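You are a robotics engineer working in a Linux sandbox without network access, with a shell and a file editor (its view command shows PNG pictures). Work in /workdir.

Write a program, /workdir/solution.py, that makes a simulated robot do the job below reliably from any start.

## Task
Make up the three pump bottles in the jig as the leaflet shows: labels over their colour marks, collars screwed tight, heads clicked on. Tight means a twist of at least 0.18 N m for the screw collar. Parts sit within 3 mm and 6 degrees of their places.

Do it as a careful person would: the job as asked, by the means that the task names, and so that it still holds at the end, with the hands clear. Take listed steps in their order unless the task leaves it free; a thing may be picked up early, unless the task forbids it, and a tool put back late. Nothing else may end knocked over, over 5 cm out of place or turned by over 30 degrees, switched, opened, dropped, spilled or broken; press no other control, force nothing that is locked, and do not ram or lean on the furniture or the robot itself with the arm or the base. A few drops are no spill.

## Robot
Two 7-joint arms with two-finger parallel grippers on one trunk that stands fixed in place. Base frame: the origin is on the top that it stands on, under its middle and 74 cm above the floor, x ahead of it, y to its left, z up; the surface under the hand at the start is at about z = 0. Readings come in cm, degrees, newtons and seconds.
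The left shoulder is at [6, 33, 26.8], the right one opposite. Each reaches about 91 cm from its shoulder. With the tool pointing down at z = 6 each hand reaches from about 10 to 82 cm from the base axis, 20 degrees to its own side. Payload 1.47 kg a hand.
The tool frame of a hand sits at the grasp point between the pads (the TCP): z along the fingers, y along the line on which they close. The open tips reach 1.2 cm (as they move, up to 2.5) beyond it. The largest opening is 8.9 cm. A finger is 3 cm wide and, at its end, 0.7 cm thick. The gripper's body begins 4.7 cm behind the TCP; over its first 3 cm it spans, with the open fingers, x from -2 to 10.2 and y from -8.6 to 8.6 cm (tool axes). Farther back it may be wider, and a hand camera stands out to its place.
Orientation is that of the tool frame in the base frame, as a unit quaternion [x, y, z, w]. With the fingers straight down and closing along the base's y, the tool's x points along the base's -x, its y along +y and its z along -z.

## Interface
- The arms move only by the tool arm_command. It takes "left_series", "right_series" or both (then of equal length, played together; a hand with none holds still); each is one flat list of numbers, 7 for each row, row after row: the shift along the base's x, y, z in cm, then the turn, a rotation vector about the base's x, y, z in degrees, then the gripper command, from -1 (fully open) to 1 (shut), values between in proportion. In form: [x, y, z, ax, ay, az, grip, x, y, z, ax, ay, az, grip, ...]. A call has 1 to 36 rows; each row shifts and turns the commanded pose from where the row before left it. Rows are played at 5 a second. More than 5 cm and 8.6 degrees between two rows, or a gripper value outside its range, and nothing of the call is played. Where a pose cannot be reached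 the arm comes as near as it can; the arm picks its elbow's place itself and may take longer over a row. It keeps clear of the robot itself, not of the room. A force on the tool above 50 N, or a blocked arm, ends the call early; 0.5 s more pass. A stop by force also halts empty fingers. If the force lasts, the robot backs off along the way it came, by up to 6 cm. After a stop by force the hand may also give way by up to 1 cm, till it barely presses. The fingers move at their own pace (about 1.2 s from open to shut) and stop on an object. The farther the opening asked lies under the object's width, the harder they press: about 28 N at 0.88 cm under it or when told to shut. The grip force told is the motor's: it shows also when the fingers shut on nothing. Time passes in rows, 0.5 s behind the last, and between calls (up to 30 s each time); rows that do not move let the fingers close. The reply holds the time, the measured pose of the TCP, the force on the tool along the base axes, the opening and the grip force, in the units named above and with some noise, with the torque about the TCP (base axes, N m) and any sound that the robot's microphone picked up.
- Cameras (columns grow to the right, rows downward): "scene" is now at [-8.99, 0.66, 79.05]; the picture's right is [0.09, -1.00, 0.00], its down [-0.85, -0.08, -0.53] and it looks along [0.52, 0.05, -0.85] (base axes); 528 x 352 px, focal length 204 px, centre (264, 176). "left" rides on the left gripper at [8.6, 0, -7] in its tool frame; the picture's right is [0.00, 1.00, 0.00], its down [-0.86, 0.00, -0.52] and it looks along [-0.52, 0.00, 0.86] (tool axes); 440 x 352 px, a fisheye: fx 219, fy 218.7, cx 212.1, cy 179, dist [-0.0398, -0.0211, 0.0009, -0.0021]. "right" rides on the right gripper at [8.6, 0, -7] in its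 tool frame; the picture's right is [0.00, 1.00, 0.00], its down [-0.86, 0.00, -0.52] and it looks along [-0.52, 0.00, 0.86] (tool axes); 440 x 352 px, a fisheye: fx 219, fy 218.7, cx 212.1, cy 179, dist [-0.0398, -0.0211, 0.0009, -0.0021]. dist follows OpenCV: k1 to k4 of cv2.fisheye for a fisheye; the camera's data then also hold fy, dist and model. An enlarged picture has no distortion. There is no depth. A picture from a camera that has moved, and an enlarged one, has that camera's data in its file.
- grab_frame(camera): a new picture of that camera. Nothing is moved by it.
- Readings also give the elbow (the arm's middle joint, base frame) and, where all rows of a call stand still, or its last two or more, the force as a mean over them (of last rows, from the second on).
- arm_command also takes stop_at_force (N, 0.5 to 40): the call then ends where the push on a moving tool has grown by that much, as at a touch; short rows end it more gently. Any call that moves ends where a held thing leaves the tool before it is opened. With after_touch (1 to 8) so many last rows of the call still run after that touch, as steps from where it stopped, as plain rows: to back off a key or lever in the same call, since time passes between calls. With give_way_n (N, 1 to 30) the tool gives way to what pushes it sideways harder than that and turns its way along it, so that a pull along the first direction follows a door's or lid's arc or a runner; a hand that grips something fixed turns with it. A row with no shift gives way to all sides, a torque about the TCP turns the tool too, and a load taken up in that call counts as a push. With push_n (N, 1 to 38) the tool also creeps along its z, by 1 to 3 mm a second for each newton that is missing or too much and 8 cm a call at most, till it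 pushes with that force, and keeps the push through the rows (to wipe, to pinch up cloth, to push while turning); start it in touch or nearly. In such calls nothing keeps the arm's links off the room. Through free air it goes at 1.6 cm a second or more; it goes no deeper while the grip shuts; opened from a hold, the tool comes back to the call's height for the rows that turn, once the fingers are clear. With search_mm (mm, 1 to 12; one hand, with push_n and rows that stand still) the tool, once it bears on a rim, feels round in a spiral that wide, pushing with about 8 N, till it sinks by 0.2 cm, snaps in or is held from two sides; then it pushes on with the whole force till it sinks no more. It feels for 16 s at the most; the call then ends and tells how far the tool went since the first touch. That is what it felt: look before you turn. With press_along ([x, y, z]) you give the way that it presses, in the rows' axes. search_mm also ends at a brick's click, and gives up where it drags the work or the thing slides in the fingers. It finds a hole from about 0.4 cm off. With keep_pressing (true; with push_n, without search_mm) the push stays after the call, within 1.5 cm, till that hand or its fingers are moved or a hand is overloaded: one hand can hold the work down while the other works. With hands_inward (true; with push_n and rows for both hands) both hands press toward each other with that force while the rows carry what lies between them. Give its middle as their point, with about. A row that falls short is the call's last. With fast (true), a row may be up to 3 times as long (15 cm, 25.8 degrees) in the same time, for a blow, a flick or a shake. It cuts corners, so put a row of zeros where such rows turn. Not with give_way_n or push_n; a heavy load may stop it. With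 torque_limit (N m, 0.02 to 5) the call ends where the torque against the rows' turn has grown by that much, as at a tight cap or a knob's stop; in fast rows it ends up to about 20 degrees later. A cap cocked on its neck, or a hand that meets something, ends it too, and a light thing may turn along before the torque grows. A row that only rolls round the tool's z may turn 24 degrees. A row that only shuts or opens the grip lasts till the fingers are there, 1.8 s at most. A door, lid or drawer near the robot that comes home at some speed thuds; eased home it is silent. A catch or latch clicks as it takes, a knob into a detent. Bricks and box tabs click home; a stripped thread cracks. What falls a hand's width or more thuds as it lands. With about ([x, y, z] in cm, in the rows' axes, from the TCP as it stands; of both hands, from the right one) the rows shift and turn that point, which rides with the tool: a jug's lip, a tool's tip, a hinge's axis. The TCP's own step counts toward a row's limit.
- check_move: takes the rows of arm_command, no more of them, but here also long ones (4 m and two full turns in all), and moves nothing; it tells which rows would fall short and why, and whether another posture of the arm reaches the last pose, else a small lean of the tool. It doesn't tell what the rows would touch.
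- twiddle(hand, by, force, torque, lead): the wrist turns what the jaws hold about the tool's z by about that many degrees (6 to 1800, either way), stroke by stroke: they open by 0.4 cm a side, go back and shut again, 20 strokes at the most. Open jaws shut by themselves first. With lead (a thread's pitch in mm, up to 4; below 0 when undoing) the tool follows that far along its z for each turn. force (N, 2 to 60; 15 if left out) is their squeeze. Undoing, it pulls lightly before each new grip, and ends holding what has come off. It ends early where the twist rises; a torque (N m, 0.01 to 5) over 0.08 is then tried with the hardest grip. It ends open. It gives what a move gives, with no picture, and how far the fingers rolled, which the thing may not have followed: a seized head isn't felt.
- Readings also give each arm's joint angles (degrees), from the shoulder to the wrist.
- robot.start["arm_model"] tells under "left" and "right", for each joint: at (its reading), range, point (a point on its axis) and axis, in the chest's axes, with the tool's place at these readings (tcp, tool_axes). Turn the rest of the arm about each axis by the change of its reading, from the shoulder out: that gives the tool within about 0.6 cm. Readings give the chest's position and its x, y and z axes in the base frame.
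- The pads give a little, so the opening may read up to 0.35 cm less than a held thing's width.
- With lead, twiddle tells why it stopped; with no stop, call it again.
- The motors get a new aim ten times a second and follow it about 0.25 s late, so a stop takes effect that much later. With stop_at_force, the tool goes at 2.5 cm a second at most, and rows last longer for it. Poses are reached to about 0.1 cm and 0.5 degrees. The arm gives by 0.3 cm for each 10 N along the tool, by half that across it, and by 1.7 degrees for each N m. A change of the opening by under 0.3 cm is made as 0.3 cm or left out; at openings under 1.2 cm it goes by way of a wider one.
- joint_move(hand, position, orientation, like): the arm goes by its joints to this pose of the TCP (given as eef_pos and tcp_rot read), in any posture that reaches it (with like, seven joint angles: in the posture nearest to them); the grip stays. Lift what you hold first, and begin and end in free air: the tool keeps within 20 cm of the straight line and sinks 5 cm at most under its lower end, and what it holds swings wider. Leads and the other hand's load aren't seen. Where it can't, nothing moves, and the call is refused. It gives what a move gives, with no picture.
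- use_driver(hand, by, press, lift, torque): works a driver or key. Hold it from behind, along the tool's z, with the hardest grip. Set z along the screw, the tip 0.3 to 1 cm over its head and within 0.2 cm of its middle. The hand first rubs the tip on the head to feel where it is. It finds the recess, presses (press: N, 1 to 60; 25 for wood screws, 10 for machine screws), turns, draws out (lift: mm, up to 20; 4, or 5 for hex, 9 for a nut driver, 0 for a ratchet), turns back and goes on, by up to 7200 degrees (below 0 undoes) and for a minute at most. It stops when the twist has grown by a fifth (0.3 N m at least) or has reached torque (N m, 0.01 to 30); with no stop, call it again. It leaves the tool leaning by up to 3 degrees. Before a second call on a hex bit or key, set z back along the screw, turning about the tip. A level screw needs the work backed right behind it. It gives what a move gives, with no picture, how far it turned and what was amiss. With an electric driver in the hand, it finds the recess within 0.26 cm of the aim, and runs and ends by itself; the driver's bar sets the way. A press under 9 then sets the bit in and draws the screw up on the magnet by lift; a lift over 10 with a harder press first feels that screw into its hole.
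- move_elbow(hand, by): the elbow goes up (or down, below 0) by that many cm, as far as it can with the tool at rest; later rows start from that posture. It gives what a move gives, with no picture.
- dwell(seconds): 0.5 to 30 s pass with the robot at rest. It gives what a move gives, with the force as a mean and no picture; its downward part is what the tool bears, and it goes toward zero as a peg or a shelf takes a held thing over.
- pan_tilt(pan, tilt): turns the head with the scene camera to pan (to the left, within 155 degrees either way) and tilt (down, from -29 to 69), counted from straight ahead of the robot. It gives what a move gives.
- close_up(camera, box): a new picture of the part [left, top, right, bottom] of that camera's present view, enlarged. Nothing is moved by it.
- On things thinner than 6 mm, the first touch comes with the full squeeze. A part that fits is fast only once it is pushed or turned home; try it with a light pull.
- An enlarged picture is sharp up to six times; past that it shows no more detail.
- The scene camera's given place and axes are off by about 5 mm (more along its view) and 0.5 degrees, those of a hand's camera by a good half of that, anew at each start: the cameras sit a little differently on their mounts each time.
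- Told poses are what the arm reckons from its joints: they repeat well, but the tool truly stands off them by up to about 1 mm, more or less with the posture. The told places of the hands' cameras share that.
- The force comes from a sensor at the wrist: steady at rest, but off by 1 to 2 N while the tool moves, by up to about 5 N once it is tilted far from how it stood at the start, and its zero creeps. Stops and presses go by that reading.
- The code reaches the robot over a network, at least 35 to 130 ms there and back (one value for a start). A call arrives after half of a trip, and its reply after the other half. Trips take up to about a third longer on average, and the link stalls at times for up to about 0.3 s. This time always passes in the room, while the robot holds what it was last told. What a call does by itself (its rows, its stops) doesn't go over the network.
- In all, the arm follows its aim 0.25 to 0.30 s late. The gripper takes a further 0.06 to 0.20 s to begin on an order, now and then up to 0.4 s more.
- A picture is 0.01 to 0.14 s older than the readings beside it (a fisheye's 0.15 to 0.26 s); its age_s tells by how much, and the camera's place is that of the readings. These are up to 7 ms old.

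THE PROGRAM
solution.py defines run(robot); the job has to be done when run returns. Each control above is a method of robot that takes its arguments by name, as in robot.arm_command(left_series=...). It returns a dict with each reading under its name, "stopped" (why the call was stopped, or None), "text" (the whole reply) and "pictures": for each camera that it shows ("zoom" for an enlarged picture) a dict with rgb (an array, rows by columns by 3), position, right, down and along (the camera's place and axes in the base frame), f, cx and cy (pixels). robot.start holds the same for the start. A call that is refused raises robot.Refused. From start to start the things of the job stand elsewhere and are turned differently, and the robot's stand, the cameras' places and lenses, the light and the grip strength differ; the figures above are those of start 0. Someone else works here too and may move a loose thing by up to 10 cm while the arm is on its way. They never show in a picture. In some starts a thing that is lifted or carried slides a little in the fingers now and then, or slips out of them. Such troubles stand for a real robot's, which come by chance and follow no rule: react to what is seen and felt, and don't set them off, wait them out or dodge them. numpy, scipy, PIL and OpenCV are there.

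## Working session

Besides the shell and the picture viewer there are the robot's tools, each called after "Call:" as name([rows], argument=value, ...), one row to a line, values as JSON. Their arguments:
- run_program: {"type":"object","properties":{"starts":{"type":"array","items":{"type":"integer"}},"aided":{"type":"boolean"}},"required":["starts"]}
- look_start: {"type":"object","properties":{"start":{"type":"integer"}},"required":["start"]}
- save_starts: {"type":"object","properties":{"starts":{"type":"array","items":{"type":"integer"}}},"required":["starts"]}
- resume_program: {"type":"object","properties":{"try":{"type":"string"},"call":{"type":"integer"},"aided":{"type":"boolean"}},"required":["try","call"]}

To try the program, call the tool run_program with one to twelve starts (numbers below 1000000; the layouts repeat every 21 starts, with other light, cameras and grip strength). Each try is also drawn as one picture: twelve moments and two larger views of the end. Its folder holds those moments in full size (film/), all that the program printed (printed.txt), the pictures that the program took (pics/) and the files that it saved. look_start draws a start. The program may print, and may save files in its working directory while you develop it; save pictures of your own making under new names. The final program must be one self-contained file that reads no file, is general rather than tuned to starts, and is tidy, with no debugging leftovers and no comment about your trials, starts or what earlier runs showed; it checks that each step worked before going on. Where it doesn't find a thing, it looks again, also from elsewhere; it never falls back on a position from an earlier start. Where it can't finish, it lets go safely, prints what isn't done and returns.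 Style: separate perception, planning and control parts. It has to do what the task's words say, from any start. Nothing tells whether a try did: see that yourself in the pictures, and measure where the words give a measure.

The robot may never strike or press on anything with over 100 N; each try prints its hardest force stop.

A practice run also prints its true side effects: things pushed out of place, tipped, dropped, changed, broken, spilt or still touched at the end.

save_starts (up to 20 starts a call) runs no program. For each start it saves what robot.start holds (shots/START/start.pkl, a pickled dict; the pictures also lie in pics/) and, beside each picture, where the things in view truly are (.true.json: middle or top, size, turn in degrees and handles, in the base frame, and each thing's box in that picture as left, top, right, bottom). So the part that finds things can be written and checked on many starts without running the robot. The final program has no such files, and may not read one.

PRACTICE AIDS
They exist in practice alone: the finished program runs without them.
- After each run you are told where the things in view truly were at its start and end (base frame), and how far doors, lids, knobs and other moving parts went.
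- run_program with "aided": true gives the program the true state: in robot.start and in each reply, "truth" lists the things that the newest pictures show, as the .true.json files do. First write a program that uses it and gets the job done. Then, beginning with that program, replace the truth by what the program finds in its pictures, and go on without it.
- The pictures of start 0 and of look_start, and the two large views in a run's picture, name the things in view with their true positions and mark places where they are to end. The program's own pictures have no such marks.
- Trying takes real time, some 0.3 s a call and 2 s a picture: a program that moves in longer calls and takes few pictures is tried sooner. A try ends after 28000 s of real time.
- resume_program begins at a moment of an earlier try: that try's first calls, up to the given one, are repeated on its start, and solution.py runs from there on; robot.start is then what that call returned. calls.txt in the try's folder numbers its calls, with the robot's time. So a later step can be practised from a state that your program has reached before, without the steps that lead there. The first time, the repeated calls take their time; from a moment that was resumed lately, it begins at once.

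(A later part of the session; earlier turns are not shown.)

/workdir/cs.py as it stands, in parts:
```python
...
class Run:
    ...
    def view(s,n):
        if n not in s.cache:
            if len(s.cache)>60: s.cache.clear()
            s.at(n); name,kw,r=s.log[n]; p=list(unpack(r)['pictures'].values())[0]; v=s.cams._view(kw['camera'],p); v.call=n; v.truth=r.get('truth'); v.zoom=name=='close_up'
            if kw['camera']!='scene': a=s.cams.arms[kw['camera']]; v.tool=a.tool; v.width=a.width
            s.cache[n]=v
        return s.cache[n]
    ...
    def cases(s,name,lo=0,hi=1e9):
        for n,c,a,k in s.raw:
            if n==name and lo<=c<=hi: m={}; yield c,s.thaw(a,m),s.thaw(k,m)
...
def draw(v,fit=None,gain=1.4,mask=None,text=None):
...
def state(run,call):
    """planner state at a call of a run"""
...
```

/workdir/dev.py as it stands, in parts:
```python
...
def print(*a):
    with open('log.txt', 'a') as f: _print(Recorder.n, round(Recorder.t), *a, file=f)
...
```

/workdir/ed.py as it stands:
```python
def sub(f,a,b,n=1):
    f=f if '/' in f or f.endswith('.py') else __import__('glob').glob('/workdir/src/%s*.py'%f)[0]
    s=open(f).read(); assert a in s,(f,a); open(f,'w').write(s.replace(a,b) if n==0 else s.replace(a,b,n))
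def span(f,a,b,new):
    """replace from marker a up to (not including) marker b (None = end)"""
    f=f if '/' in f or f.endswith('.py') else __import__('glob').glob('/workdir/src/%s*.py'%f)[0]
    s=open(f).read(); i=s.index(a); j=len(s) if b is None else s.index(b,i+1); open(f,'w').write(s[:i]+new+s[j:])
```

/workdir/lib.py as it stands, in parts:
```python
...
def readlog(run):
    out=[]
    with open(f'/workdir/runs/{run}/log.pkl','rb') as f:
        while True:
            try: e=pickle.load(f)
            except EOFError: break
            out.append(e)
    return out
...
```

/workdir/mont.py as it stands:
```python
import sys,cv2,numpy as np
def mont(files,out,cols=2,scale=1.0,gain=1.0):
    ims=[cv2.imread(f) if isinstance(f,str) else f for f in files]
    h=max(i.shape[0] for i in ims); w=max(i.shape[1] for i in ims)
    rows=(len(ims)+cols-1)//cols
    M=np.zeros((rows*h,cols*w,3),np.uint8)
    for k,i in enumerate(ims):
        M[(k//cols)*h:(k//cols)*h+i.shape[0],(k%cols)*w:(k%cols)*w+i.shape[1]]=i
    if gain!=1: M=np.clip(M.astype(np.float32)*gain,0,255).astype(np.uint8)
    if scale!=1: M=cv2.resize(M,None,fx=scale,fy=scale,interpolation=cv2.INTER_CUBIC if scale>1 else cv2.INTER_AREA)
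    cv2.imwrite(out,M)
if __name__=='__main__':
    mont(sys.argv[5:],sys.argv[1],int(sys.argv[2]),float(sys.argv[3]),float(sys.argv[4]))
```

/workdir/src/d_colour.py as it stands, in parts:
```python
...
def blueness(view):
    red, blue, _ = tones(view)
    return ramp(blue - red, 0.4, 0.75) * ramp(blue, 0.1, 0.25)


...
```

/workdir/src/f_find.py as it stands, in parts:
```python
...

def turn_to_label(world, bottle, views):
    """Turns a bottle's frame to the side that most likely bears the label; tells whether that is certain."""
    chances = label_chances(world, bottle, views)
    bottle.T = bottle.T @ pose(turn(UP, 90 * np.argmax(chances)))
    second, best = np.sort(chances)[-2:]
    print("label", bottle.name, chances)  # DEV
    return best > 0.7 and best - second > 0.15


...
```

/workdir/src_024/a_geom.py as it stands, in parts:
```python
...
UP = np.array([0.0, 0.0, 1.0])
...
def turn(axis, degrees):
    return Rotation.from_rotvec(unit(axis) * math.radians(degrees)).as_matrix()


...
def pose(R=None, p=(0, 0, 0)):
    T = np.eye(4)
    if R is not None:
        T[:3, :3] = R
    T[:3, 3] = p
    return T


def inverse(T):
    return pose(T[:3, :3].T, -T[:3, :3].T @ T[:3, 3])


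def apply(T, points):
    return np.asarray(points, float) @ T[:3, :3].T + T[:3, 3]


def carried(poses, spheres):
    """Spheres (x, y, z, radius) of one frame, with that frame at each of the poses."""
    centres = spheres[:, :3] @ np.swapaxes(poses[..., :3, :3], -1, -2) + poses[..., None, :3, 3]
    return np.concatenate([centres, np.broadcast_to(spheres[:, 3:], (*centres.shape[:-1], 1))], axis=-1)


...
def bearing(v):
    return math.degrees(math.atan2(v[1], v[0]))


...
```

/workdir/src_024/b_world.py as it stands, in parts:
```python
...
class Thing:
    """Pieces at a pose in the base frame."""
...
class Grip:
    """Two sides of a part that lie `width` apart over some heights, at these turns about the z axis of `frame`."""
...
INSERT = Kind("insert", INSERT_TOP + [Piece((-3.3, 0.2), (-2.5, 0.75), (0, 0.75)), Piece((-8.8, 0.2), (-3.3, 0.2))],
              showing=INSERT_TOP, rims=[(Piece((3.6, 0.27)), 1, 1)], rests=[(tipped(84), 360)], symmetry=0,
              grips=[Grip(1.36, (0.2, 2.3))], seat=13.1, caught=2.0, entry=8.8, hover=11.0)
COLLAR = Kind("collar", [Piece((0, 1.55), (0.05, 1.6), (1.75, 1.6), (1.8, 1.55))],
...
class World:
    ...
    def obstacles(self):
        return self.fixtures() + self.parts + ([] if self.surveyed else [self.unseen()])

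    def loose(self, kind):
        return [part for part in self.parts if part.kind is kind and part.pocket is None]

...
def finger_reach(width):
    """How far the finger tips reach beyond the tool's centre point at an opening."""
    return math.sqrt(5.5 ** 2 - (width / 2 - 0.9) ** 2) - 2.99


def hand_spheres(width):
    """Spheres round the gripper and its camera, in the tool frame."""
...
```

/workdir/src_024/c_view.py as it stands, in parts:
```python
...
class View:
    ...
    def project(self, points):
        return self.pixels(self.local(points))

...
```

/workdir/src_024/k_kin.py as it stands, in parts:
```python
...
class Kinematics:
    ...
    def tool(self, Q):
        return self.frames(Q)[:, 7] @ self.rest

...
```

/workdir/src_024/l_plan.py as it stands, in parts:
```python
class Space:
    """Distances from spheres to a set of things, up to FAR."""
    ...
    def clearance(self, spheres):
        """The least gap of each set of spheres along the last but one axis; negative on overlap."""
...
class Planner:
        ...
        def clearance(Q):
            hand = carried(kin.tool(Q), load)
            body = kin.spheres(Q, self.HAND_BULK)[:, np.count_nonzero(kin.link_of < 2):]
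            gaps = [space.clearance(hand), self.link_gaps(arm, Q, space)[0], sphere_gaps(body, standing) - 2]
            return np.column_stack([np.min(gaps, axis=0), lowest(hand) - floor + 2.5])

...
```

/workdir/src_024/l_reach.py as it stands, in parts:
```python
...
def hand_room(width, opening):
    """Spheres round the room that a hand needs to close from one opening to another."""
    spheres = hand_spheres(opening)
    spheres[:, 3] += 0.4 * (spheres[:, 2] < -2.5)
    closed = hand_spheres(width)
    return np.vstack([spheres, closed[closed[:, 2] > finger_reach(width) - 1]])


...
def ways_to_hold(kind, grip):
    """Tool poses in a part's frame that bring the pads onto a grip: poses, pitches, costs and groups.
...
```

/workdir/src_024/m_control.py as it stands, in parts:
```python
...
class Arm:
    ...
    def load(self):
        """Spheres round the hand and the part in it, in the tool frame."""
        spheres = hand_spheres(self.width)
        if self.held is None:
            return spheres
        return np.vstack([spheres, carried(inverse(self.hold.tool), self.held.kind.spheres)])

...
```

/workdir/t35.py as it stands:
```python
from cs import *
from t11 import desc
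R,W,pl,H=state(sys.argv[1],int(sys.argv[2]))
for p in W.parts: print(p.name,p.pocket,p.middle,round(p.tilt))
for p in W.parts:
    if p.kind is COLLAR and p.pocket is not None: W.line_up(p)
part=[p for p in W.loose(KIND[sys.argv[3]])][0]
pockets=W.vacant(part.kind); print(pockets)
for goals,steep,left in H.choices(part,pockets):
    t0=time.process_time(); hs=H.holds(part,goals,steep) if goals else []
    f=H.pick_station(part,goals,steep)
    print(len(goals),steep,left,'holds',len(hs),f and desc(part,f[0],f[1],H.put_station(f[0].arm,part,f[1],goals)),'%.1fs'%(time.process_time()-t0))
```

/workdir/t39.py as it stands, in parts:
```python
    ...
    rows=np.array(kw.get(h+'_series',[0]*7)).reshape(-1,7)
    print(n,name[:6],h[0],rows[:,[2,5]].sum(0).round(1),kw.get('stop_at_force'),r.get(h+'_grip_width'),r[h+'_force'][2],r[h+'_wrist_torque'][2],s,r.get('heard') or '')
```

```bash
cd /workdir && for d in runs/024_*; do echo "== $d"; grep -E "Setback|Giving|Not done|All three|does not sit|REFUSED|other posture|Traceback|thud|left the|Trying" $d/log.txt | cut -c1-170; done; sed -n '/insert/,$p' runs/024_start46/log.txt | tail -45 | cut -c1-170
```

```text
== runs/024_start41
108 158    ## arm_command stopped in row 10 (left hand): the held thing left the tool; the commanded pose is now the measured one thud
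108 158 Setback: the left hand was stopped in row 10 (left hand): the held thing left the tool; the commanded pose is now the measured one.
789 1305 Setback: the head is not where it was.
831 1366    ## joint_move stopped (left hand): the held thing left the tool; the commanded pose is now the measured one thud
831 1366 Setback: the left arm was stopped on its way: stopped (left hand): the held thing left the tool; the commanded pose is now the measured one.
1078 1690 All three bottles are made up.
== runs/024_start43
161 221    ## arm_command stopped in row 10 (right hand): the held thing left the tool; the commanded pose is now the measured one thud
161 221 Setback: the right hand was stopped in row 10 (right hand): the held thing left the tool; the commanded pose is now the measured one.
933 1429 All three bottles are made up.
== runs/024_start44
841 1390 All three bottles are made up.
== runs/024_start46
394 525    ## joint_move stopped (left hand): the held thing left the tool; the commanded pose is now the measured one thud
394 525 Setback: the left arm was stopped on its way: stopped (left hand): the held thing left the tool; the commanded pose is now the measured one.
427 571 Setback: no insert can be grasped.
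436 582 Setback: no insert can be grasped.
445 593 Setback: no insert can be grasped.
454 604 Setback: no insert can be grasped.
463 615 Setback: no insert can be grasped.
472 626 Setback: no insert can be grasped.
480 636 Setback: no insert can be grasped.
481 638 Giving up: no insert can be grasped.
484 643 Not done: the left insert, the left collar, the left head, the middle insert, the middle collar, the middle head, the right insert, the right collar, the right he
== runs/024_start48
107 140 Setback: the green bottle is no longer where it was.
362 477 other posture [ 23.02 -61.06   0.44 122.25   1.58  73.83  -1.42] [  69.2  -33.9   -9.9   90.5  151.1  -83.1 -153. ]
616 1046    ## arm_command stopped in row 9 (left hand): the held thing left the tool; the commanded pose is now the measured one thud
616 1046 Setback: the left hand was stopped in row 9 (left hand): the held thing left the tool; the commanded pose is now the measured one.
680 1140 other posture [ 23.02 -61.06   0.44 122.25   1.58  73.83  -1.42] [  69.1  -34.   -10.    90.6  151.3  -83.  -153.2]
916 1462 other posture [ 23.02 -61.06   0.44 122.25   1.58  73.83  -1.42] [  69.2  -33.9   -9.9   90.7  151.   -82.9 -153. ]
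985 1544 All three bottles are made up.
== runs/024_start53
167 255    ## joint_move stopped (left hand): the held thing left the tool; the commanded pose is now the measured one thud
167 255 Setback: the left arm was stopped on its way: stopped (left hand): the held thing left the tool; the commanded pose is now the measured one.
203 306    REFUSED joint_move it found no way there; nothing moved
472 682 other posture [ 23.01 -61.04   0.44 122.22   1.59  73.83  -1.43] [  69.6  -34.   -10.1   90.5  151.   -83.2 -152.9]
571 899 other posture [  6.96 -61.49   3.9  121.82  14.27  75.68 -12.75] [  69.   -33.8   -9.8   90.5  151.1  -83.1 -153.1]
1006 1632 All three bottles are made up.
== runs/024_start54
108 150 Setback: the green bottle is not where it was.
929 1438 All three bottles are made up.
== runs/024_start56
214 310 Setback: the left arm has no place to wait.
224 327 Setback: the left arm has no place to wait.
323 466    ## joint_move stopped (left hand): the held thing left the tool; the commanded pose is now the measured one thud
323 466 Setback: the left arm was stopped on its way: stopped (left hand): the held thing left the tool; the commanded pose is now the measured one.
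429 598 The blue bottle does not sit right.
625 849    ## arm_command stopped in row 6 (left hand): the held thing left the tool; the commanded pose is now the measured one None
625 849 Setback: the left hand was stopped in row 6 (left hand): the held thing left the tool; the commanded pose is now the measured one.
858 1378 other posture [-16.76 -61.07  -0.73 122.23  -2.6   73.87   2.31] [ -67.8  -34.3   10.6   90.8 -148.7  -84.   150.9]
1118 1705 All three bottles are made up.
== runs/024_start57
3 7 other posture [ 23.01 -61.04   0.45 122.21   1.59  73.84  -1.43] [  69.5  -33.9   -9.9   90.6  150.9  -83.1 -153. ]
732 1222    ## joint_move stopped (left hand): the held thing left the tool; the commanded pose is now the measured one thud
732 1222 Setback: the left arm was stopped on its way: stopped (left hand): the held thing left the tool; the commanded pose is now the measured one.
933 1478 All three bottles are made up.
== runs/024_start58
607 938 Setback: the collar is not where it was.
948 1461 All three bottles are made up.
== runs/024_start60
338 438 other posture [ 23.04 -61.06   0.44 122.24   1.58  73.83  -1.41] [  69.   -33.7  -10.1   90.3  151.3  -83.  -153.5]
749 1214 other posture [  3.25 -61.07  -0.73 122.23  -2.6   73.87   2.31] [ -58.6  -35.7   12.6   91.9 -141.9  -87.4  144.6]
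915 1422 All three bottles are made up.
== runs/024_start61
642 1080 Setback: the head cannot be put down as it is held.
644 1081 Setback: the head cannot be put down as it is held.
962 1508 All three bottles are made up.
279 379 fit blue bottle [-0. -0.] 8 -0.03 [ 0.8 -3.4  0.4]
295 395 inspect green bottle 1 0.7 [-0.04  0.03 -0.06] 0.7 -0.5
295 395 label green bottle [0.95 0.07 0.5  0.  ]
295 395 inspect pink bottle 0 0.75 [-0.01 -0.01 -0.05] 0.2 -0.6
295 395 label pink bottle [0.98 0.   0.5  0.5 ]
295 395 inspect blue bottle 2 0.63 [-0.02 -0.02 -0.03] 0.4 1.2
295 395 label blue bottle [1.   0.5  0.5  0.01]
306 411 locate insert (0.83, array([0.85, 0.8 ]), array([46.01, 27.51,  7.69]), 0)
306 411 plan insert [46.03 27.52 10.29] 0 left cost 1.3 w 1.4 pitch 0 mount
311 416 confirm insert 0.76 [-0.   -0.02 -0.02] 0.1 [46.02 27.5  10.28]
316 423 grip insert 1.36 1.36
324 431 aim pink bottle 0.82 [0.01 0.   0.  ] [39.02  3.    2.25]
331 445 fit insert [0.06 0.  ] 3 -0.02 [-0.5 -0.2  0.4]
341 457 locate insert (0.81, array([0.78, 0.84]), array([46.01, 21.52,  7.7 ]), 1)
341 457 plan insert [46.03 21.53 10.3 ] 1 left cost 1.3 w 1.4 pitch 0 mount
346 462 confirm insert 0.74 [-0.02  0.02 -0.02] 0.1 [46.01 21.55 10.28]
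351 469 grip insert 1.36 1.36
359 477 aim green bottle 0.56 [ 0.07  0.05 -0.  ] [39.11 -5.44  2.24]
366 491 fit insert [0.07 0.  ] 3 -0.07 [-0.7  0.4  0.6]
376 504 locate insert (0.81, array([0.82, 0.79]), array([46.12, 15.55,  7.69]), 0)
376 504 plan insert [46.1  15.55 10.29] 0 left cost 1.3 w 1.4 pitch 0 mount
381 510 confirm insert 0.59 [ 0.03 -0.04 -0.01] 0.1 [46.13 15.51 10.28]
390 520 grip insert 1.36 1.36
394 525    ## joint_move stopped (left hand): the held thing left the tool; the commanded pose is now the measured one thud
394 525 Setback: the left arm was stopped on its way: stopped (left hand): the held thing left the tool; the commanded pose is now the measured one.
407 540 candidate insert 0.66 [53.47 -4.06  0.87] None
420 560 inspect blue bottle 2 0.62 [-0.1  -0.01 -0.02] 0.5 -1.7
420 560 label blue bottle [1.   0.   0.5  0.02]
427 571 locate insert (0.64, array([0.6 , 0.68]), array([53.45, -4.2 ,  0.87]), 84)
427 571 Setback: no insert can be grasped.
436 582 locate insert (0.62, array([0.55, 0.69]), array([53.42, -4.19,  0.88]), 84)
436 582 Setback: no insert can be grasped.
445 593 locate insert (0.62, array([0.53, 0.7 ]), array([53.4 , -4.17,  0.87]), 84)
445 593 Setback: no insert can be grasped.
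454 604 locate insert (0.63, array([0.7 , 0.55]), array([53.41, -4.17,  0.87]), 84)
454 604 Setback: no insert can be grasped.
463 615 locate insert (0.62, array([0.69, 0.54]), array([53.42, -4.16,  0.88]), 84)
463 615 Setback: no insert can be grasped.
472 626 locate insert (0.62, array([0.54, 0.69]), array([53.42, -4.19,  0.87]), 84)
472 626 Setback: no insert can be grasped.
480 636 locate insert (0.63, array([0.55, 0.7 ]), array([53.43, -4.2 ,  0.88]), 84)
480 636 Setback: no insert can be grasped.
481 638 Giving up: no insert can be grasped.
484 643 Not done: the left insert, the left collar, the left head, the middle insert, the middle collar, the middle head, the right insert, the right collar, the right he
484 643 end real 603 cpu 45
```

```bash
cd /workdir && cat t32.py; python3 - <<'EOF'
from cs import *
R=Run('024_start46')
c=[n for n in range(420,455) if R.log[n][0]=='close_up']; print(c)
mont([draw(R.view(n),gain=1.3) for n in c[:6]],'v/a.png',3)
EOF
```

```text
from cs import *
R=Run(sys.argv[1]); ims=[]
for n in map(int,sys.argv[2:]):
    v=R.view(n); ims.append(draw(v,text=str(n)))
mont(ims,'v/a.png',min(3,len(ims)))
[420, 423, 427, 431, 436, 440, 445, 449, 454]
```

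View /workdir/v/a.png

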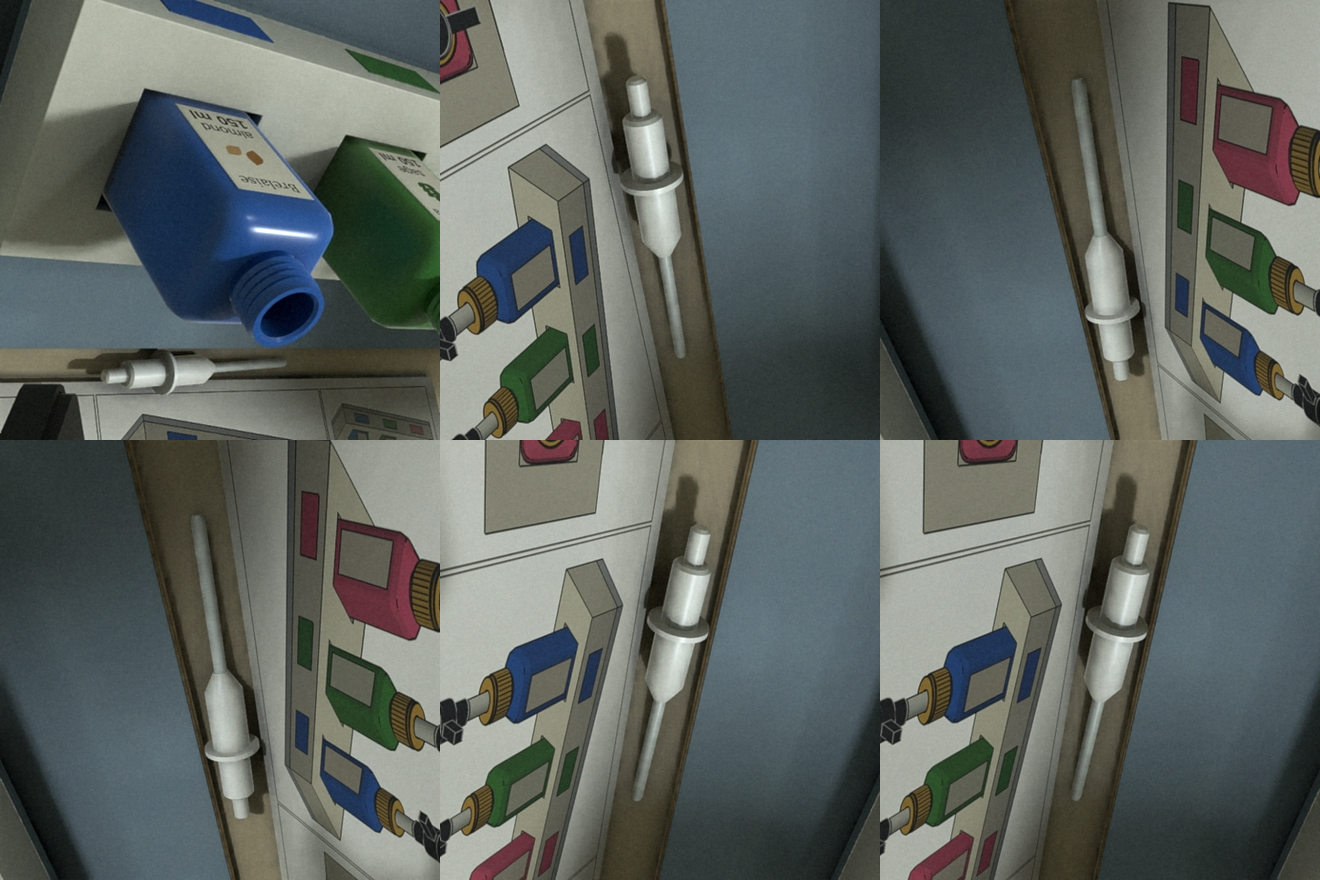

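```bash
cd /workdir && cat t11.py | head -30; python3 - <<'EOF'
from ed import *
sub('b_','''grips=[Grip(1.36, (0.2, 2.3))], seat=13.1''','''grips=[Grip(1.36, (0.2, 2.3)), Grip(0.7, (2.4, 3.5), cost=2.0)], seat=13.1''')
from lib import *
log=[e for e in readlog('024_start44') if e[0]=='arm_command' and isinstance(e[2],dict)]
print(sorted({round(r[h+'_grip_width'],2) for n,k,r in log for h in('left','right')})[:12])
EOF
python3 t35.py 024_start46 427 insert | tail -5
```

```text
# planning dry run on true poses taken from the survey datasets
from t7 import *
import os
def worlds():
    if os.path.exists('v/worlds.pkl'): return P('v/worlds.pkl')
    out={}
    for r in RUNS:
        d=load(r); W=world_of(d); L=[]
        for p in d.parts:
            T=p.T
            if p.true['tilt']:
                Z=[v for v in d.sel('part') if np.linalg.norm(v.note[2][:2]-p.middle[:2])<.1]
                T=search_pose(W,p,W.grounded(np.array(p.true['centre'],float)),Z).T
            L.append((p.kind.name,p.colour,T))
        out[int(r[9:])]=(W.bench,W.leaflet,L)
    pickle.dump(out,open('v/worlds.pkl','wb')); return out
K={k.name:k for k in STACK}
def setup(n):
    b,l,L=worlds()[n]; W=World(b,l); W.doubt=0; W.surveyed=True; W.marks=COLOURS
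    W.parts=[Part(K[k],T,c) for k,c,T in L]
    link=Link(Stub(P(f'shots/{n}/start.pkl'))); arms=[Arm(link,h) for h in('left','right')]
    pl=Planner(W,arms); return W,pl,Handling(pl)
def desc(part,st,hold,put):
    g=st.poses[2]; r=put[0].poses[1]
    return '%s cost %.1f hold %.1f w%.1f/%.1f pitch %.0f tilt %.0f az %.0f tip %s | put %.1f pocket %s tilt %.0f az %.0f yaw %.0f'%(st.arm.name[0],st.cost,hold.cost,hold.width,hold.opening,angle(hold.tool[:3,2],-UP),angle(g[:3,2],-UP),bearing(g[:3,2]),apply(hold.tool,(0,0,finger_reach(hold.width))),put[0].cost,put[1].pocket,angle(r[:3,2],-UP),bearing(r[:3,2]),wrap(bearing(put[1].T[:3,0])-180))
if __name__=='__main__':
  for n in map(int,sys.argv[1:]):
    W,pl,H=setup(n); tt=0
    for kind in STACK:
        for part in sorted(W.loose(kind),key=lambda p:-p.tilt):
[0.0, 1.33, 1.36, 2.21, 2.24, 2.55, 3.03, 3.13, 3.16, 3.43, 3.54, 4.01]
[2]
24 0 0 holds 0 None 0.3s
24 35 0 holds 0 None 0.6s
24 110 0 holds 0 None 1.5s
72 180 6 holds 0 None 1.9s
```

```bash
cd /workdir && cat > t44.py <<'EOF'
from cs import *
R,W,pl,H=state('024_start46',427)
part=W.loose(INSERT)[0]; print(apply(inverse(W.bench),part.T[:3,3]), part.T[:3,2])
own=Space([Thing('i',INSERT.pieces,pose())])
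sp={n:Space([t for t in W.obstacles() if t.name in names and t is not part]) for n,names in dict(ground=('table','board'),leaf=('leaflet',),rest=('jig','rack','pink bottle','green bottle','blue bottle','insert')).items()}
for grip in INSERT.grips:
  tools,pitches,costs,groups=ways_to_hold(INSERT,grip)
  o=own.clearance(carried(tools,hand_spheres(grip.width+.5))); k=np.flatnonzero((o>.1)&((part.T@tools)[:,2,2]<-.22)); print('grip',grip.width,len(tools),len(k),(o[k]>.2).sum())
  for spare in(.9,.55):
    room=hand_room(grip.width,grip.width+spare); hands=carried(part.T@tools[k],room)
    g={n:s.clearance(hands) for n,s in sp.items()}; m=np.min(list(g.values()),axis=0)
    for j in np.argsort(-m)[:4]:
        T=part.T@tools[k[j]]; print('  spare',spare,'pitch',pitches[k[j]],'z',T[:3,2],'own %.2f'%o[k[j]],{n:round(v[j],2) for n,v in g.items()},'tip',apply(tools[k[j]],(0,0,finger_reach(grip.width))))
EOF
python3 t44.py
```

```text
[14.36 -1.1   1.15] [-0.04 -0.99  0.1 ]
grip 1.36 31056 3850 3348
  spare 0.9 pitch -90 z [ 0.48 -0.11 -0.87] own 0.31 {'ground': np.float64(-0.35), 'leaf': np.float64(0.07), 'rest': np.float64(-0.21)} tip [ 0.4  -0.69  2.55]
  spare 0.9 pitch 77 z [-0.01  0.12 -0.99] own 0.25 {'ground': np.float64(-0.16), 'leaf': np.float64(-0.36), 'rest': np.float64(5.0)} tip [-0.   -0.47  1.96]
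  spare 0.9 pitch -77 z [-0.01  0.12 -0.99] own 0.25 {'ground': np.float64(-0.16), 'leaf': np.float64(-0.36), 'rest': np.float64(5.0)} tip [-0.   -0.47  1.96]
  spare 0.9 pitch 77 z [-0.01  0.12 -0.99] own 0.25 {'ground': np.float64(-0.19), 'leaf': np.float64(-0.36), 'rest': np.float64(5.0)} tip [-0.   -0.53  2.21]
  spare 0.55 pitch 77 z [-0.01  0.12 -0.99] own 0.25 {'ground': np.float64(-0.16), 'leaf': np.float64(-0.21), 'rest': np.float64(5.0)} tip [-0.   -0.47  1.96]
  spare 0.55 pitch -77 z [-0.01  0.12 -0.99] own 0.25 {'ground': np.float64(-0.16), 'leaf': np.float64(-0.21), 'rest': np.float64(5.0)} tip [-0.   -0.47  1.96]
  spare 0.55 pitch -77 z [-0.01  0.12 -0.99] own 0.25 {'ground': np.float64(-0.19), 'leaf': np.float64(-0.21), 'rest': np.float64(5.0)} tip [-0.   -0.53  2.21]
  spare 0.55 pitch 77 z [-0.01  0.12 -0.99] own 0.25 {'ground': np.float64(-0.19), 'leaf': np.float64(-0.21), 'rest': np.float64(5.0)} tip [-0.   -0.53  2.21]
grip 0.7 30192 2226 1365
  spare 0.9 pitch -90 z [-0.02 -0.1  -0.99] own 0.26 {'ground': np.float64(0.02), 'leaf': np.float64(0.02), 'rest': np.float64(5.0)} tip [-0.   -0.55  4.25]
  spare 0.9 pitch 90 z [-0.02 -0.1  -0.99] own 0.26 {'ground': np.float64(0.02), 'leaf': np.float64(0.02), 'rest': np.float64(5.0)} tip [-0.   -0.55  4.25]
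  spare 0.9 pitch 90 z [-0.02 -0.1  -0.99] own 0.16 {'ground': np.float64(-0.01), 'leaf': np.float64(0.0), 'rest': np.float64(5.0)} tip [-0.   -0.55  4.  ]
  spare 0.9 pitch -90 z [-0.02 -0.1  -0.99] own 0.16 {'ground': np.float64(-0.01), 'leaf': np.float64(0.0), 'rest': np.float64(5.0)} tip [-0.   -0.55  4.  ]
  spare 0.55 pitch -90 z [-0.02 -0.1  -0.99] own 0.26 {'ground': np.float64(0.07), 'leaf': np.float64(0.16), 'rest': np.float64(5.0)} tip [-0.   -0.55  4.25]
  spare 0.55 pitch 90 z [-0.02 -0.1  -0.99] own 0.26 {'ground': np.float64(0.07), 'leaf': np.float64(0.16), 'rest': np.float64(5.0)} tip [-0.   -0.55  4.25]
  spare 0.55 pitch 90 z [-0.02 -0.1  -0.99] own 0.16 {'ground': np.float64(0.05), 'leaf': np.float64(0.14), 'rest': np.float64(5.0)} tip [-0.   -0.55  4.  ]
  spare 0.55 pitch -90 z [-0.02 -0.1  -0.99] own 0.16 {'ground': np.float64(0.05), 'leaf': np.float64(0.14), 'rest': np.float64(5.0)} tip [-0.   -0.55  4.  ]
```

```bash
cd /workdir && for s in 56 61; do grep -E "head|press|snap|click|retighten" runs/024_start$s/log.txt | grep -v "candidate\|locate\|  press " | cut -c1-150; done; sed -n '/^20[0-9] /,/^23[0-9] /p' runs/024_start56/log.txt | cut -c1-150;  sed -n '/^39[0-9] /,/^47[0-9] /p' runs/024_start56/log.txt | cut -c1-150
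```

```text
856 1371 plan head [ 39.3  -23.94   0.82] 0 left cost 0.9 w 2.6 pitch 0 mount
875 1403 confirm head 0.47 [-0.02 -0.08 -0.  ] 0.1 [ 39.29 -24.02   0.81]
880 1409 grip head 2.6 2.56
892 1422 fit head [-0.05 -0.06] 3 0.46 [-0.5  0.3 -0.1]
894 1425 fit head [ 0.04 -0.1 ] 8 0.25 [-0.3 -0.1  0.6]
896 1428 fit head [ 0.03 -0.08] 14 0.23 [-0.8  0.1  0.2]
898 1431 fit head [-0.03 -0.07] 20 0.2 [-0.7  0.  -0.1]
905 1438 confirm head 0.82 [0.17 0.11 0.01] 0.4 [ 39.07 -14.01  15.96]
909 1444 head touch 0.24450587215064346
915 1455    ## arm_command None snap
916 1457 pressed 0.15 1
928 1472 plan head [ 35.69 -32.12   0.79] 0 right cost 1.5 w 2.6 pitch 0 mount
934 1483 confirm head 0.74 [ 0.06 -0.02  0.03] 0.4 [ 35.75 -32.14   0.81]
943 1492 grip head 2.6 2.56
960 1511 fit head [ 0.01 -0.  ] 3 0.39 [ 0.1  0.3 -1. ]
962 1514 fit head [-0.02  0.02] 8 0.26 [ 0.2  0.4 -1. ]
964 1516 fit head [ 0.04 -0.04] 14 0.01 [ 0.4  0.4 -0.8]
971 1525 confirm head 0.69 [-0.03 -0.03 -0.01] 0.7 [38.89  2.92 15.94]
977 1533 head touch -0.0050605807389949575
981 1539    ## arm_command None snap
982 1541 pressed -0.08 1
991 1554 plan head [ 41.09 -39.76   0.81] 0 right cost 1.3 w 2.6 pitch 0 mount
996 1563 confirm head 0.8 [-0.02 -0.01  0.01] 0.2 [ 41.06 -39.77   0.82]
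1005 1574 grip head 2.6 2.56
1018 1588 fit head [0.03 0.03] 3 0.4 [ 0.1  0.5 -0.7]
1020 1590 fit head [0.06 0.01] 8 0.25 [ 0.2  0.5 -0.7]
1022 1593 fit head [-0.02  0.03] 14 -0.07 [ 0.5  0.6 -0.7]
1029 1601 confirm head 0.67 [ 0.07 -0.09 -0.  ] 1.7 [39.03 -5.66 15.94]
1033 1606 head touch -0.015277354294173762
1037 1614    ## arm_command None snap
1038 1616 pressed -0.07 1
1050 1626 inspect head 2 0.84 [0.08 0.01 0.09] 1.2 0.1
1050 1626 inspect head 0 0.8 [ 0.12  0.04 -0.13] 0.1 -0.7
1050 1626 inspect head 1 0.8 [ 0.09 -0.02 -0.1 ] 0.5 0.2
1065 1648 retighten 2.4 stopped in row 5 (left hand): the torque grew by the amount asked; the commanded pose is now the measured one [0.02, -0.08, 0.
1084 1668 retighten 3.1 stopped in row 5 (left hand): the torque grew by the amount asked; the commanded pose is now the measured one [-0.06, -0.11, 0
1099 1684 retighten 2.5 stopped in row 5 (left hand): the torque grew by the amount asked; the commanded pose is now the measured one [-0.03, -0.1, 0.
1116 1700 inspect head 2 0.76 [-0.05 -0.03  0.18] 1.2 0.6
1116 1700 inspect head 0 0.67 [-0.04 -0.1  -0.06] 1.0 -1.5
1116 1700 inspect head 1 0.72 [ 0.   -0.08 -0.01] 0.8 -0.2
591 1001 plan head [16.47 -4.34  2.47] 180 left cost 5.6 w 1.7 pitch 180 stage
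598 1015 confirm head 0.54 [ 0.01 -0.04  0.  ] 0.3 [16.47 -4.38  2.48]
603 1021 grip head 1.66 1.64
624 1047 plan head [46.1  24.56 12.81] 180 left cost 10.8 w 1.7 pitch 90 mount
630 1066 confirm head 0.59 [ 0.    0.   -0.01] 0.1 [46.1  24.56 12.8 ]
639 1077 grip head 1.66 1.64
642 1080 in hand head [ 0.04  0.01 -0.23] 1.0807611412928368
642 1080 Setback: the head cannot be put down as it is held.
644 1081 Setback: the head cannot be put down as it is held.
663 1105 plan head [46.06 24.7  12.81] 180 left cost 10.1 w 1.7 pitch 90 mount
669 1125 confirm head 0.54 [ 0.03 -0.   -0.01] 1.5 [46.09 24.7  12.8 ]
674 1132 grip head 1.66 1.64
695 1156 fit head [ 0.   -0.01] 3 0.64 [-0.1  0.4  0.1]
697 1158 fit head [ 0.03 -0.  ] 8 0.68 [-0.1  0.2  1.3]
702 1163 fit head [-0.01 -0.04] 3 0.69 [ 0.5 -0.3 -0.5]
704 1166 fit head [0.05 0.05] 8 0.68 [0.3 0.2 0.6]
713 1175 fit head [-0.01  0.03] 3 0.62 [-0.1  0.3  0.5]
715 1177 fit head [-0.05  0.04] 8 0.63 [-0.2  0.   0. ]
720 1182 fit head [ 0.03 -0.05] 3 0.44 [0.  0.4 0.8]
722 1185 fit head [-0. -0.] 8 0.38 [-0.2 -0.1  2.7]
724 1188 fit head [-0.06  0.03] 14 -0.02 [-0.2 -0.3  0.8]
735 1206 confirm head 0.86 [ 0.01  0.16 -0.01] 3.2 [ 39.09 -13.96  15.95]
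739 1212 head touch 0.16383660860958216
743 1220    ## arm_command None snap
744 1222 pressed 0.05 1
752 1231 plan head [ 47.65 -26.33   0.84] 0 right cost 0.6 w 2.6 pitch 0 mount
757 1239 confirm head 0.78 [-0.01 -0.05  0.01] 0.2 [ 47.64 -26.38   0.85]
762 1246 grip head 2.6 2.56
774 1260 fit head [0.07 0.02] 3 0.46 [-0.5 -0.6 -0.5]
776 1263 fit head [0.03 0.03] 8 0.28 [-0.8 -0.4 -0.8]
778 1265 fit head [-0.03 -0.05] 14 0.21 [-0.5 -0.4  0.1]
780 1268 fit head [0.3  0.27] 20 0.26 [-0.7 -1.   0.2]
787 1276 confirm head 0.75 [ 0.03 -0.06 -0.01] 0.2 [39.01  2.93 15.96]
791 1282 head touch 0.3336647770844188
798 1296    ## arm_command None snap
799 1298 pressed 0.07 1
808 1309 plan head [ 32.55 -39.31   0.87] 0 right cost 1.6 w 2.6 pitch 0 mount
813 1318 confirm head 0.69 [0.05 0.01 0.  ] 0.6 [ 32.6  -39.29   0.87]
820 1326 grip head 2.6 2.56
835 1344 fit head [0.1  0.02] 3 0.58 [-0.6 -0.5  0.6]
837 1346 fit head [0.08 0.01] 8 0.49 [-0.6 -0.5  1. ]
839 1349 fit head [ 0.01 -0.03] 14 0.08 [-0.3 -0.5 -0.1]
846 1357 confirm head 0.68 [-0.06  0.03  0.  ] 0.1 [39.01 -5.39 15.96]
850 1363 head touch 0.13375069284700203
854 1371    ## arm_command None snap
855 1373 pressed 0.19 1
870 1389 inspect head 2 0.8 [-0.06  0.13 -0.06] 1.2 40.8
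870 1389 inspect head 0 0.71 [0.08 0.08 0.01] 1.4 -2.7
870 1389 inspect head 1 0.73 [-0.07  0.1   0.11] 0.3 -0.2
875 1397 confirm head 0.89 [ 0.03  0.05 -0.  ] 0.1 [ 39.05 -13.93  15.45]
880 1403 grip head 2.6 2.6
896 1425 inspect head 2 0.77 [-0.03  0.05  0.02] 1.1 0.4
913 1448 retighten 2.7 stopped in row 5 (left hand): the torque grew by the amount asked; the commanded pose is now the measured one [0.03, 0.06, 0.03
928 1469 retighten 14.2 stopped in row 16 (left hand): the torque grew by the amount asked; the commanded pose is now the measured one [0.1, -0.01, 0.
943 1486 retighten 3.1 stopped in row 5 (left hand): the torque grew by the amount asked; the commanded pose is now the measured one [0.08, 0.01, -0.0
960 1503 inspect head 2 0.78 [-0.03 -0.04  0.01] 0.6 0.8
960 1503 inspect head 0 0.78 [-0.02 -0.16 -0.05] 0.7 -2.5
960 1503 inspect head 1 0.79 [-0.07 -0.08  0.11] 0.2 -0.4
393 556 confirm green bottle 0.71 [-0.03  0.03 -0.02] 0.7 [32.69 18.12  0.84]
398 563 grip green bottle 4.4 4.41
406 572 aim jig 0.95 [-0.02 -0.02 -0.  ]
411 578 fit green bottle [0.01 0.03] 3 3.18 [ 0.  -0.5 -0.3]
413 582 fit green bottle [0.05 0.  ] 8 0.4 [ 0.1 -2.4  1.2]
429 598 inspect blue bottle 2 0.69 [ 0.01 -0.06 -0.03] 0.4 1.4
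429 598 label blue bottle [0.  0.5 0.5 1. ]
429 598 inspect pink bottle 0 0.75 [-0.    0.01 -0.09] 0.3 0.3
429 598 label pink bottle [0.97 0.   0.5  0.5 ]
429 598 inspect green bottle 1 0.69 [-0.01  0.07 -0.07] 0.1 -0.1
429 598 label green bottle [0.95 0.01 0.5  0.01]
429 598 The blue bottle does not sit right.
436 606 locate blue bottle (0.57, array([0.62, 0.52]), array([ 38.91, -14.02,   7.53]), 1)
436 606 label blue bottle [1.   0.03 0.5  0.5 ]
436 606 plan blue bottle [ 38.87 -14.05   2.15] 1 right cost 0.9 w 4.4 pitch 0 mount
441 612 confirm blue bottle 0.62 [-0.08 -0.03  0.01] 0.0 [ 38.8  -14.08   2.16]
446 620 grip blue bottle 4.4 4.41
453 626 aim jig 0.97 [-0.01  0.01 -0.  ]
462 636 fit blue bottle [-0.02  0.02] 3 2.86 [ 0.1 -0.3 -0.2]
464 641 fit blue bottle [ 0.06 -0.01] 8 0.01 [-0.2  0.2  0.1]
476 656 inspect blue bottle 2 0.6 [-0.08  0.09 -0.02] 0.2 -2.4
```

```bash
cd /workdir && cat > t45.py <<'EOF'
from lib import *
import glob
rows=[]
for run in sorted(glob.glob('runs/02[34]_*')):
    for n,k,r in readlog(run[5:]):
        if n=='joint_move':
            like=np.array(k['like'])
            dev=999 if isinstance(r,str) else np.abs(np.array(r[k['hand']+'_joint angles'])-like).max()
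            if not isinstance(r,str) and r['stopped']: continue
            rows.append((*like,dev,k['hand']=='left'))
a=np.array(rows); np.save('v/jm.npy',a); print(len(a),(a[:,7]>25).sum(),(a[:,7]==999).sum())
for lo in range(-100,-30,5):
    m=(a[:,1]>=lo)&(a[:,1]<lo+5); print(lo,m.sum(),(a[m,7]>25).sum())
print(np.round(a[(a[:,7]>25)&(a[:,1]>-58)]))
print(np.unique(np.round(a[(a[:,7]<25)&(a[:,1]<-58)][:,[0,1,2,3,4,5,8]]/2)*2,axis=0))
EOF
python3 t45.py
```

```text
7108 16 1
-100 1 0
-95 2 0
-90 1 1
-85 8 0
-80 6 0
-75 23 0
-70 33 0
-65 188 14
-60 220 0
-55 516 0
-50 252 0
-45 381 0
-40 572 0
-35 511 0
[[ -73.  -12.   29.  132. -106.   -5.  -70.  999.    1.]]
[[-104.  -74.   78. ...   54.   98.    0.]
 [ -66.  -64.  -24. ...   20.   96.    0.]
 [ -66.  -60.  -14. ...   10.   92.    0.]
 ...
 [ 108.  -66.  -12. ...  -22.   90.    0.]
 [ 110.  -60.  -38. ...  -34.   70.    0.]
 [ 122.  -72.  -16. ...  -28.   92.    0.]]
```

```bash
cd /workdir && python3 - <<'EOF'
from cs import *
a=np.load('v/jm.npy'); np.set_printoptions(threshold=100000)
m=(np.abs(a[:,1]+61)<3)&(np.abs(a[:,3]-122)<5)&(np.abs(a[:,5]-74)<8)
u,c=np.unique(np.column_stack([np.round(a[m,:7]/3)*3,a[m,7]>25,a[m,8]]),axis=0,return_counts=True)
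print(np.column_stack([u,c]).astype(int))
R=Run('024_start57'); kin=R.arms[0].kin
T=kin.tool(np.radians([[23,-61,.4,122.2,1.6,73.8,-1.4]]))[0]; print(T, kin.shoulder, np.degrees(kin.limits).T)
EOF
awk '$1>=190 && $1<=395' runs/024_start56/log.txt | grep -v candidate | cut -c1-150
```

```text
[[-18 -60   0 123  -3  75   3   0   0   1]
 [-18 -60   0 123  -3  75   3   1   0   1]
 [-18 -60   0 123   0  75   0   0   1   1]
 [ -6 -60   0 123   3  75  -3   0   1   1]
 [ -3 -63   6 120  21  78 -21   0   0   1]
 [ -3 -63   6 120  21  78 -18   0   0   4]
 [  0 -60   0 123   0  75   0   0   0   1]
 [  3 -60   0 123  -3  75   3   0   0   1]
 [  3 -60   0 123  -3  75   3   1   0   1]
 [  6 -63   3 123  15  75 -12   0   0   1]
 [  6 -60   3 123  15  75 -12   0   0   1]
 [  6 -60   3 123  15  75 -12   1   0   1]
 [ 18 -63  -3 123 -15  75  12   0   0   3]
 [ 18 -63  -3 123 -15  75  12   1   0   1]
 [ 21 -60   0 123   3  75  -3   0   0   4]
 [ 24 -60   0 123   0  75   0   0   0   3]
 [ 24 -60   0 123   3  75   0   0   0  13]
 [ 24 -60   0 123   3  75   0   1   0  10]
 [ 27 -63  -6 120 -21  78  18   0   1   2]
 [ 42 -60  -3 123 -15  75  12   0   0   1]]
[[ 0.64 -0.42  0.64 29.58]
 [-0.3  -0.91 -0.3  22.03]
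 [ 0.71  0.   -0.71 56.82]
 [ 0.    0.    0.    1.  ]] [ 5.98 33.   26.8 ] [[-175. -116. -175.   -3. -175.  -95. -175.]
 [ 175.  118.  175.  181.  175.  178.  175.]]
199 290 set down 0.06103629094988916
214 310 locate blue bottle (0.42, array([0.35, 0.48]), array([14.83, 10.48,  2.17]), 90)
214 310 plan blue bottle [19.68  8.17  2.17] 90 right cost 7.8 w 4.4 pitch 55 stage
214 310 Setback: the left arm has no place to wait.
224 327 locate blue bottle (0.44, array([0.37, 0.51]), array([14.87, 10.52,  2.1 ]), 90)
224 327 plan blue bottle [19.72  8.2   2.1 ] 90 right cost 8.0 w 4.4 pitch 55 stage
224 327 Setback: the left arm has no place to wait.
232 341 locate blue bottle (0.45, array([0.51, 0.38]), array([14.91, 10.51,  2.13]), 90)
232 341 plan blue bottle [19.76  8.19  2.13] 90 left cost 8.3 w 4.4 pitch 90 stage
238 354 confirm blue bottle 0.59 [ 0.01 -0.02  0.  ] 0.1 [19.77  8.17  2.13]
243 360 grip blue bottle 4.4 4.41
255 378 set down 0.13318613449875283
266 393 locate blue bottle (0.46, array([0.57, 0.35]), array([28.88, 45.68,  5.33]), 0)
266 393 label blue bottle [0.96 0.   0.5  0.5 ]
266 393 plan blue bottle [28.88 45.68 -0.04] 0 left cost 2.1 w 4.4 pitch 0 mount
271 398 confirm blue bottle 0.57 [-0.   -0.05 -0.  ] 0.1 [28.88 45.63 -0.05]
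280 409 grip blue bottle 4.4 4.45
289 420 aim jig 0.92 [ 0.07 -0.05 -0.  ]
298 432 fit blue bottle [-0.02  0.04] 3 0.02 [-0.6  0.1 -0.2]
309 447 locate pink bottle (0.8, array([0.79, 0.82]), array([50.85, 40.49,  5.36]), 0)
309 447 label pink bottle [0.5  0.97 0.5  0.  ]
309 447 plan pink bottle [50.85 40.49 -0.02] 0 left cost 1.0 w 4.4 pitch 0 mount
314 453 confirm pink bottle 0.82 [ 0.05 -0.   -0.01] 0.5 [50.9  40.49 -0.03]
319 461 grip pink bottle 4.4 4.41
323 466    ## joint_move stopped (left hand): the held thing left the tool; the commanded pose is now the measured one thud
323 466 Setback: the left arm was stopped on its way: stopped (left hand): the held thing left the tool; the commanded pose is now the measured one.
343 493 locate pink bottle (0.76, array([0.73, 0.79]), array([51.01, 40.24,  5.38]), 0)
343 493 label pink bottle [0.97 0.5  0.   0.5 ]
343 493 plan pink bottle [51.01 40.23  0.01] 0 left cost 0.9 w 4.4 pitch 0 mount
348 499 confirm pink bottle 0.76 [-0.04  0.02 -0.03] 0.2 [50.97 40.25 -0.02]
357 510 grip pink bottle 4.4 4.45
365 519 aim jig 0.88 [ 0.11 -0.11 -0.  ]
374 531 fit pink bottle [0.01 0.04] 3 0.03 [-0.3 -0.3  0. ]
384 544 locate green bottle (0.67, array([0.72, 0.62]), array([32.71, 18.09,  6.24]), 0)
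384 544 label green bottle [0.   0.5  0.   0.99]
384 544 plan green bottle [32.72 18.09  0.87] 0 right cost 1.2 w 4.4 pitch 0 mount
393 556 confirm green bottle 0.71 [-0.03  0.03 -0.02] 0.7 [32.69 18.12  0.84]
```

```bash
cd /workdir && python3 - <<'EOF'
from cs import *
R=Run('024_start56')
for c,a,k in R.cases('turn_to_label',266,266):
    w,b,views=a; ims=[]
    for v in views:
        im=draw(v,gain=1.0); 
        for s in range(4):
            p=v.project(apply(b.T@pose(turn(UP,90*s)),np.array([2.2,0,5.5]))); cv2.putText(im,str(s),tuple(p.astype(int)),0,.7,(0,0,255),2)
        ims+=[im,cv2.cvtColor(np.uint8(255*blueness(v)),cv2.COLOR_GRAY2BGR)]
    print([t for t in views[0].truth if 'blue' in t['name']], bearing(b.T[:3,0]))
mont(ims,'v/a.png',4)
EOF
python3 - <<'EOF'
import glob,re
import numpy as np
v=[]
for f in glob.glob('/workdir/runs/02[34]*/log.txt'):
    for l in open(f):
        m=re.search(r'label (\w+) bottle \[(.*)\]',l)
        if m: v+= [(m.group(1),float(x)) for x in m.group(2).split()]
for c in('pink','green','blue'):
    print(c,np.histogram([x for k,x in v if k==c and abs(x-.5)>.005],bins=np.linspace(0,1,11))[0])
EOF
```

```text
[{'name': 'blue refill bottle', 'centre': [28.8, 45.7, 5.4], 'size': [4.4, 4.4, 10.8], 'yaw': 0.0, 'tilt': 0, 'foot_top_z': [0.0, 10.8]}] -2.418900071514242
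pink [114   0   0   0   0   0   0   0   0  50]
green [131   8   4   2   0   2   0   0   0  48]
blue [90  6  2  2  3  0  0  0  0 53]
```

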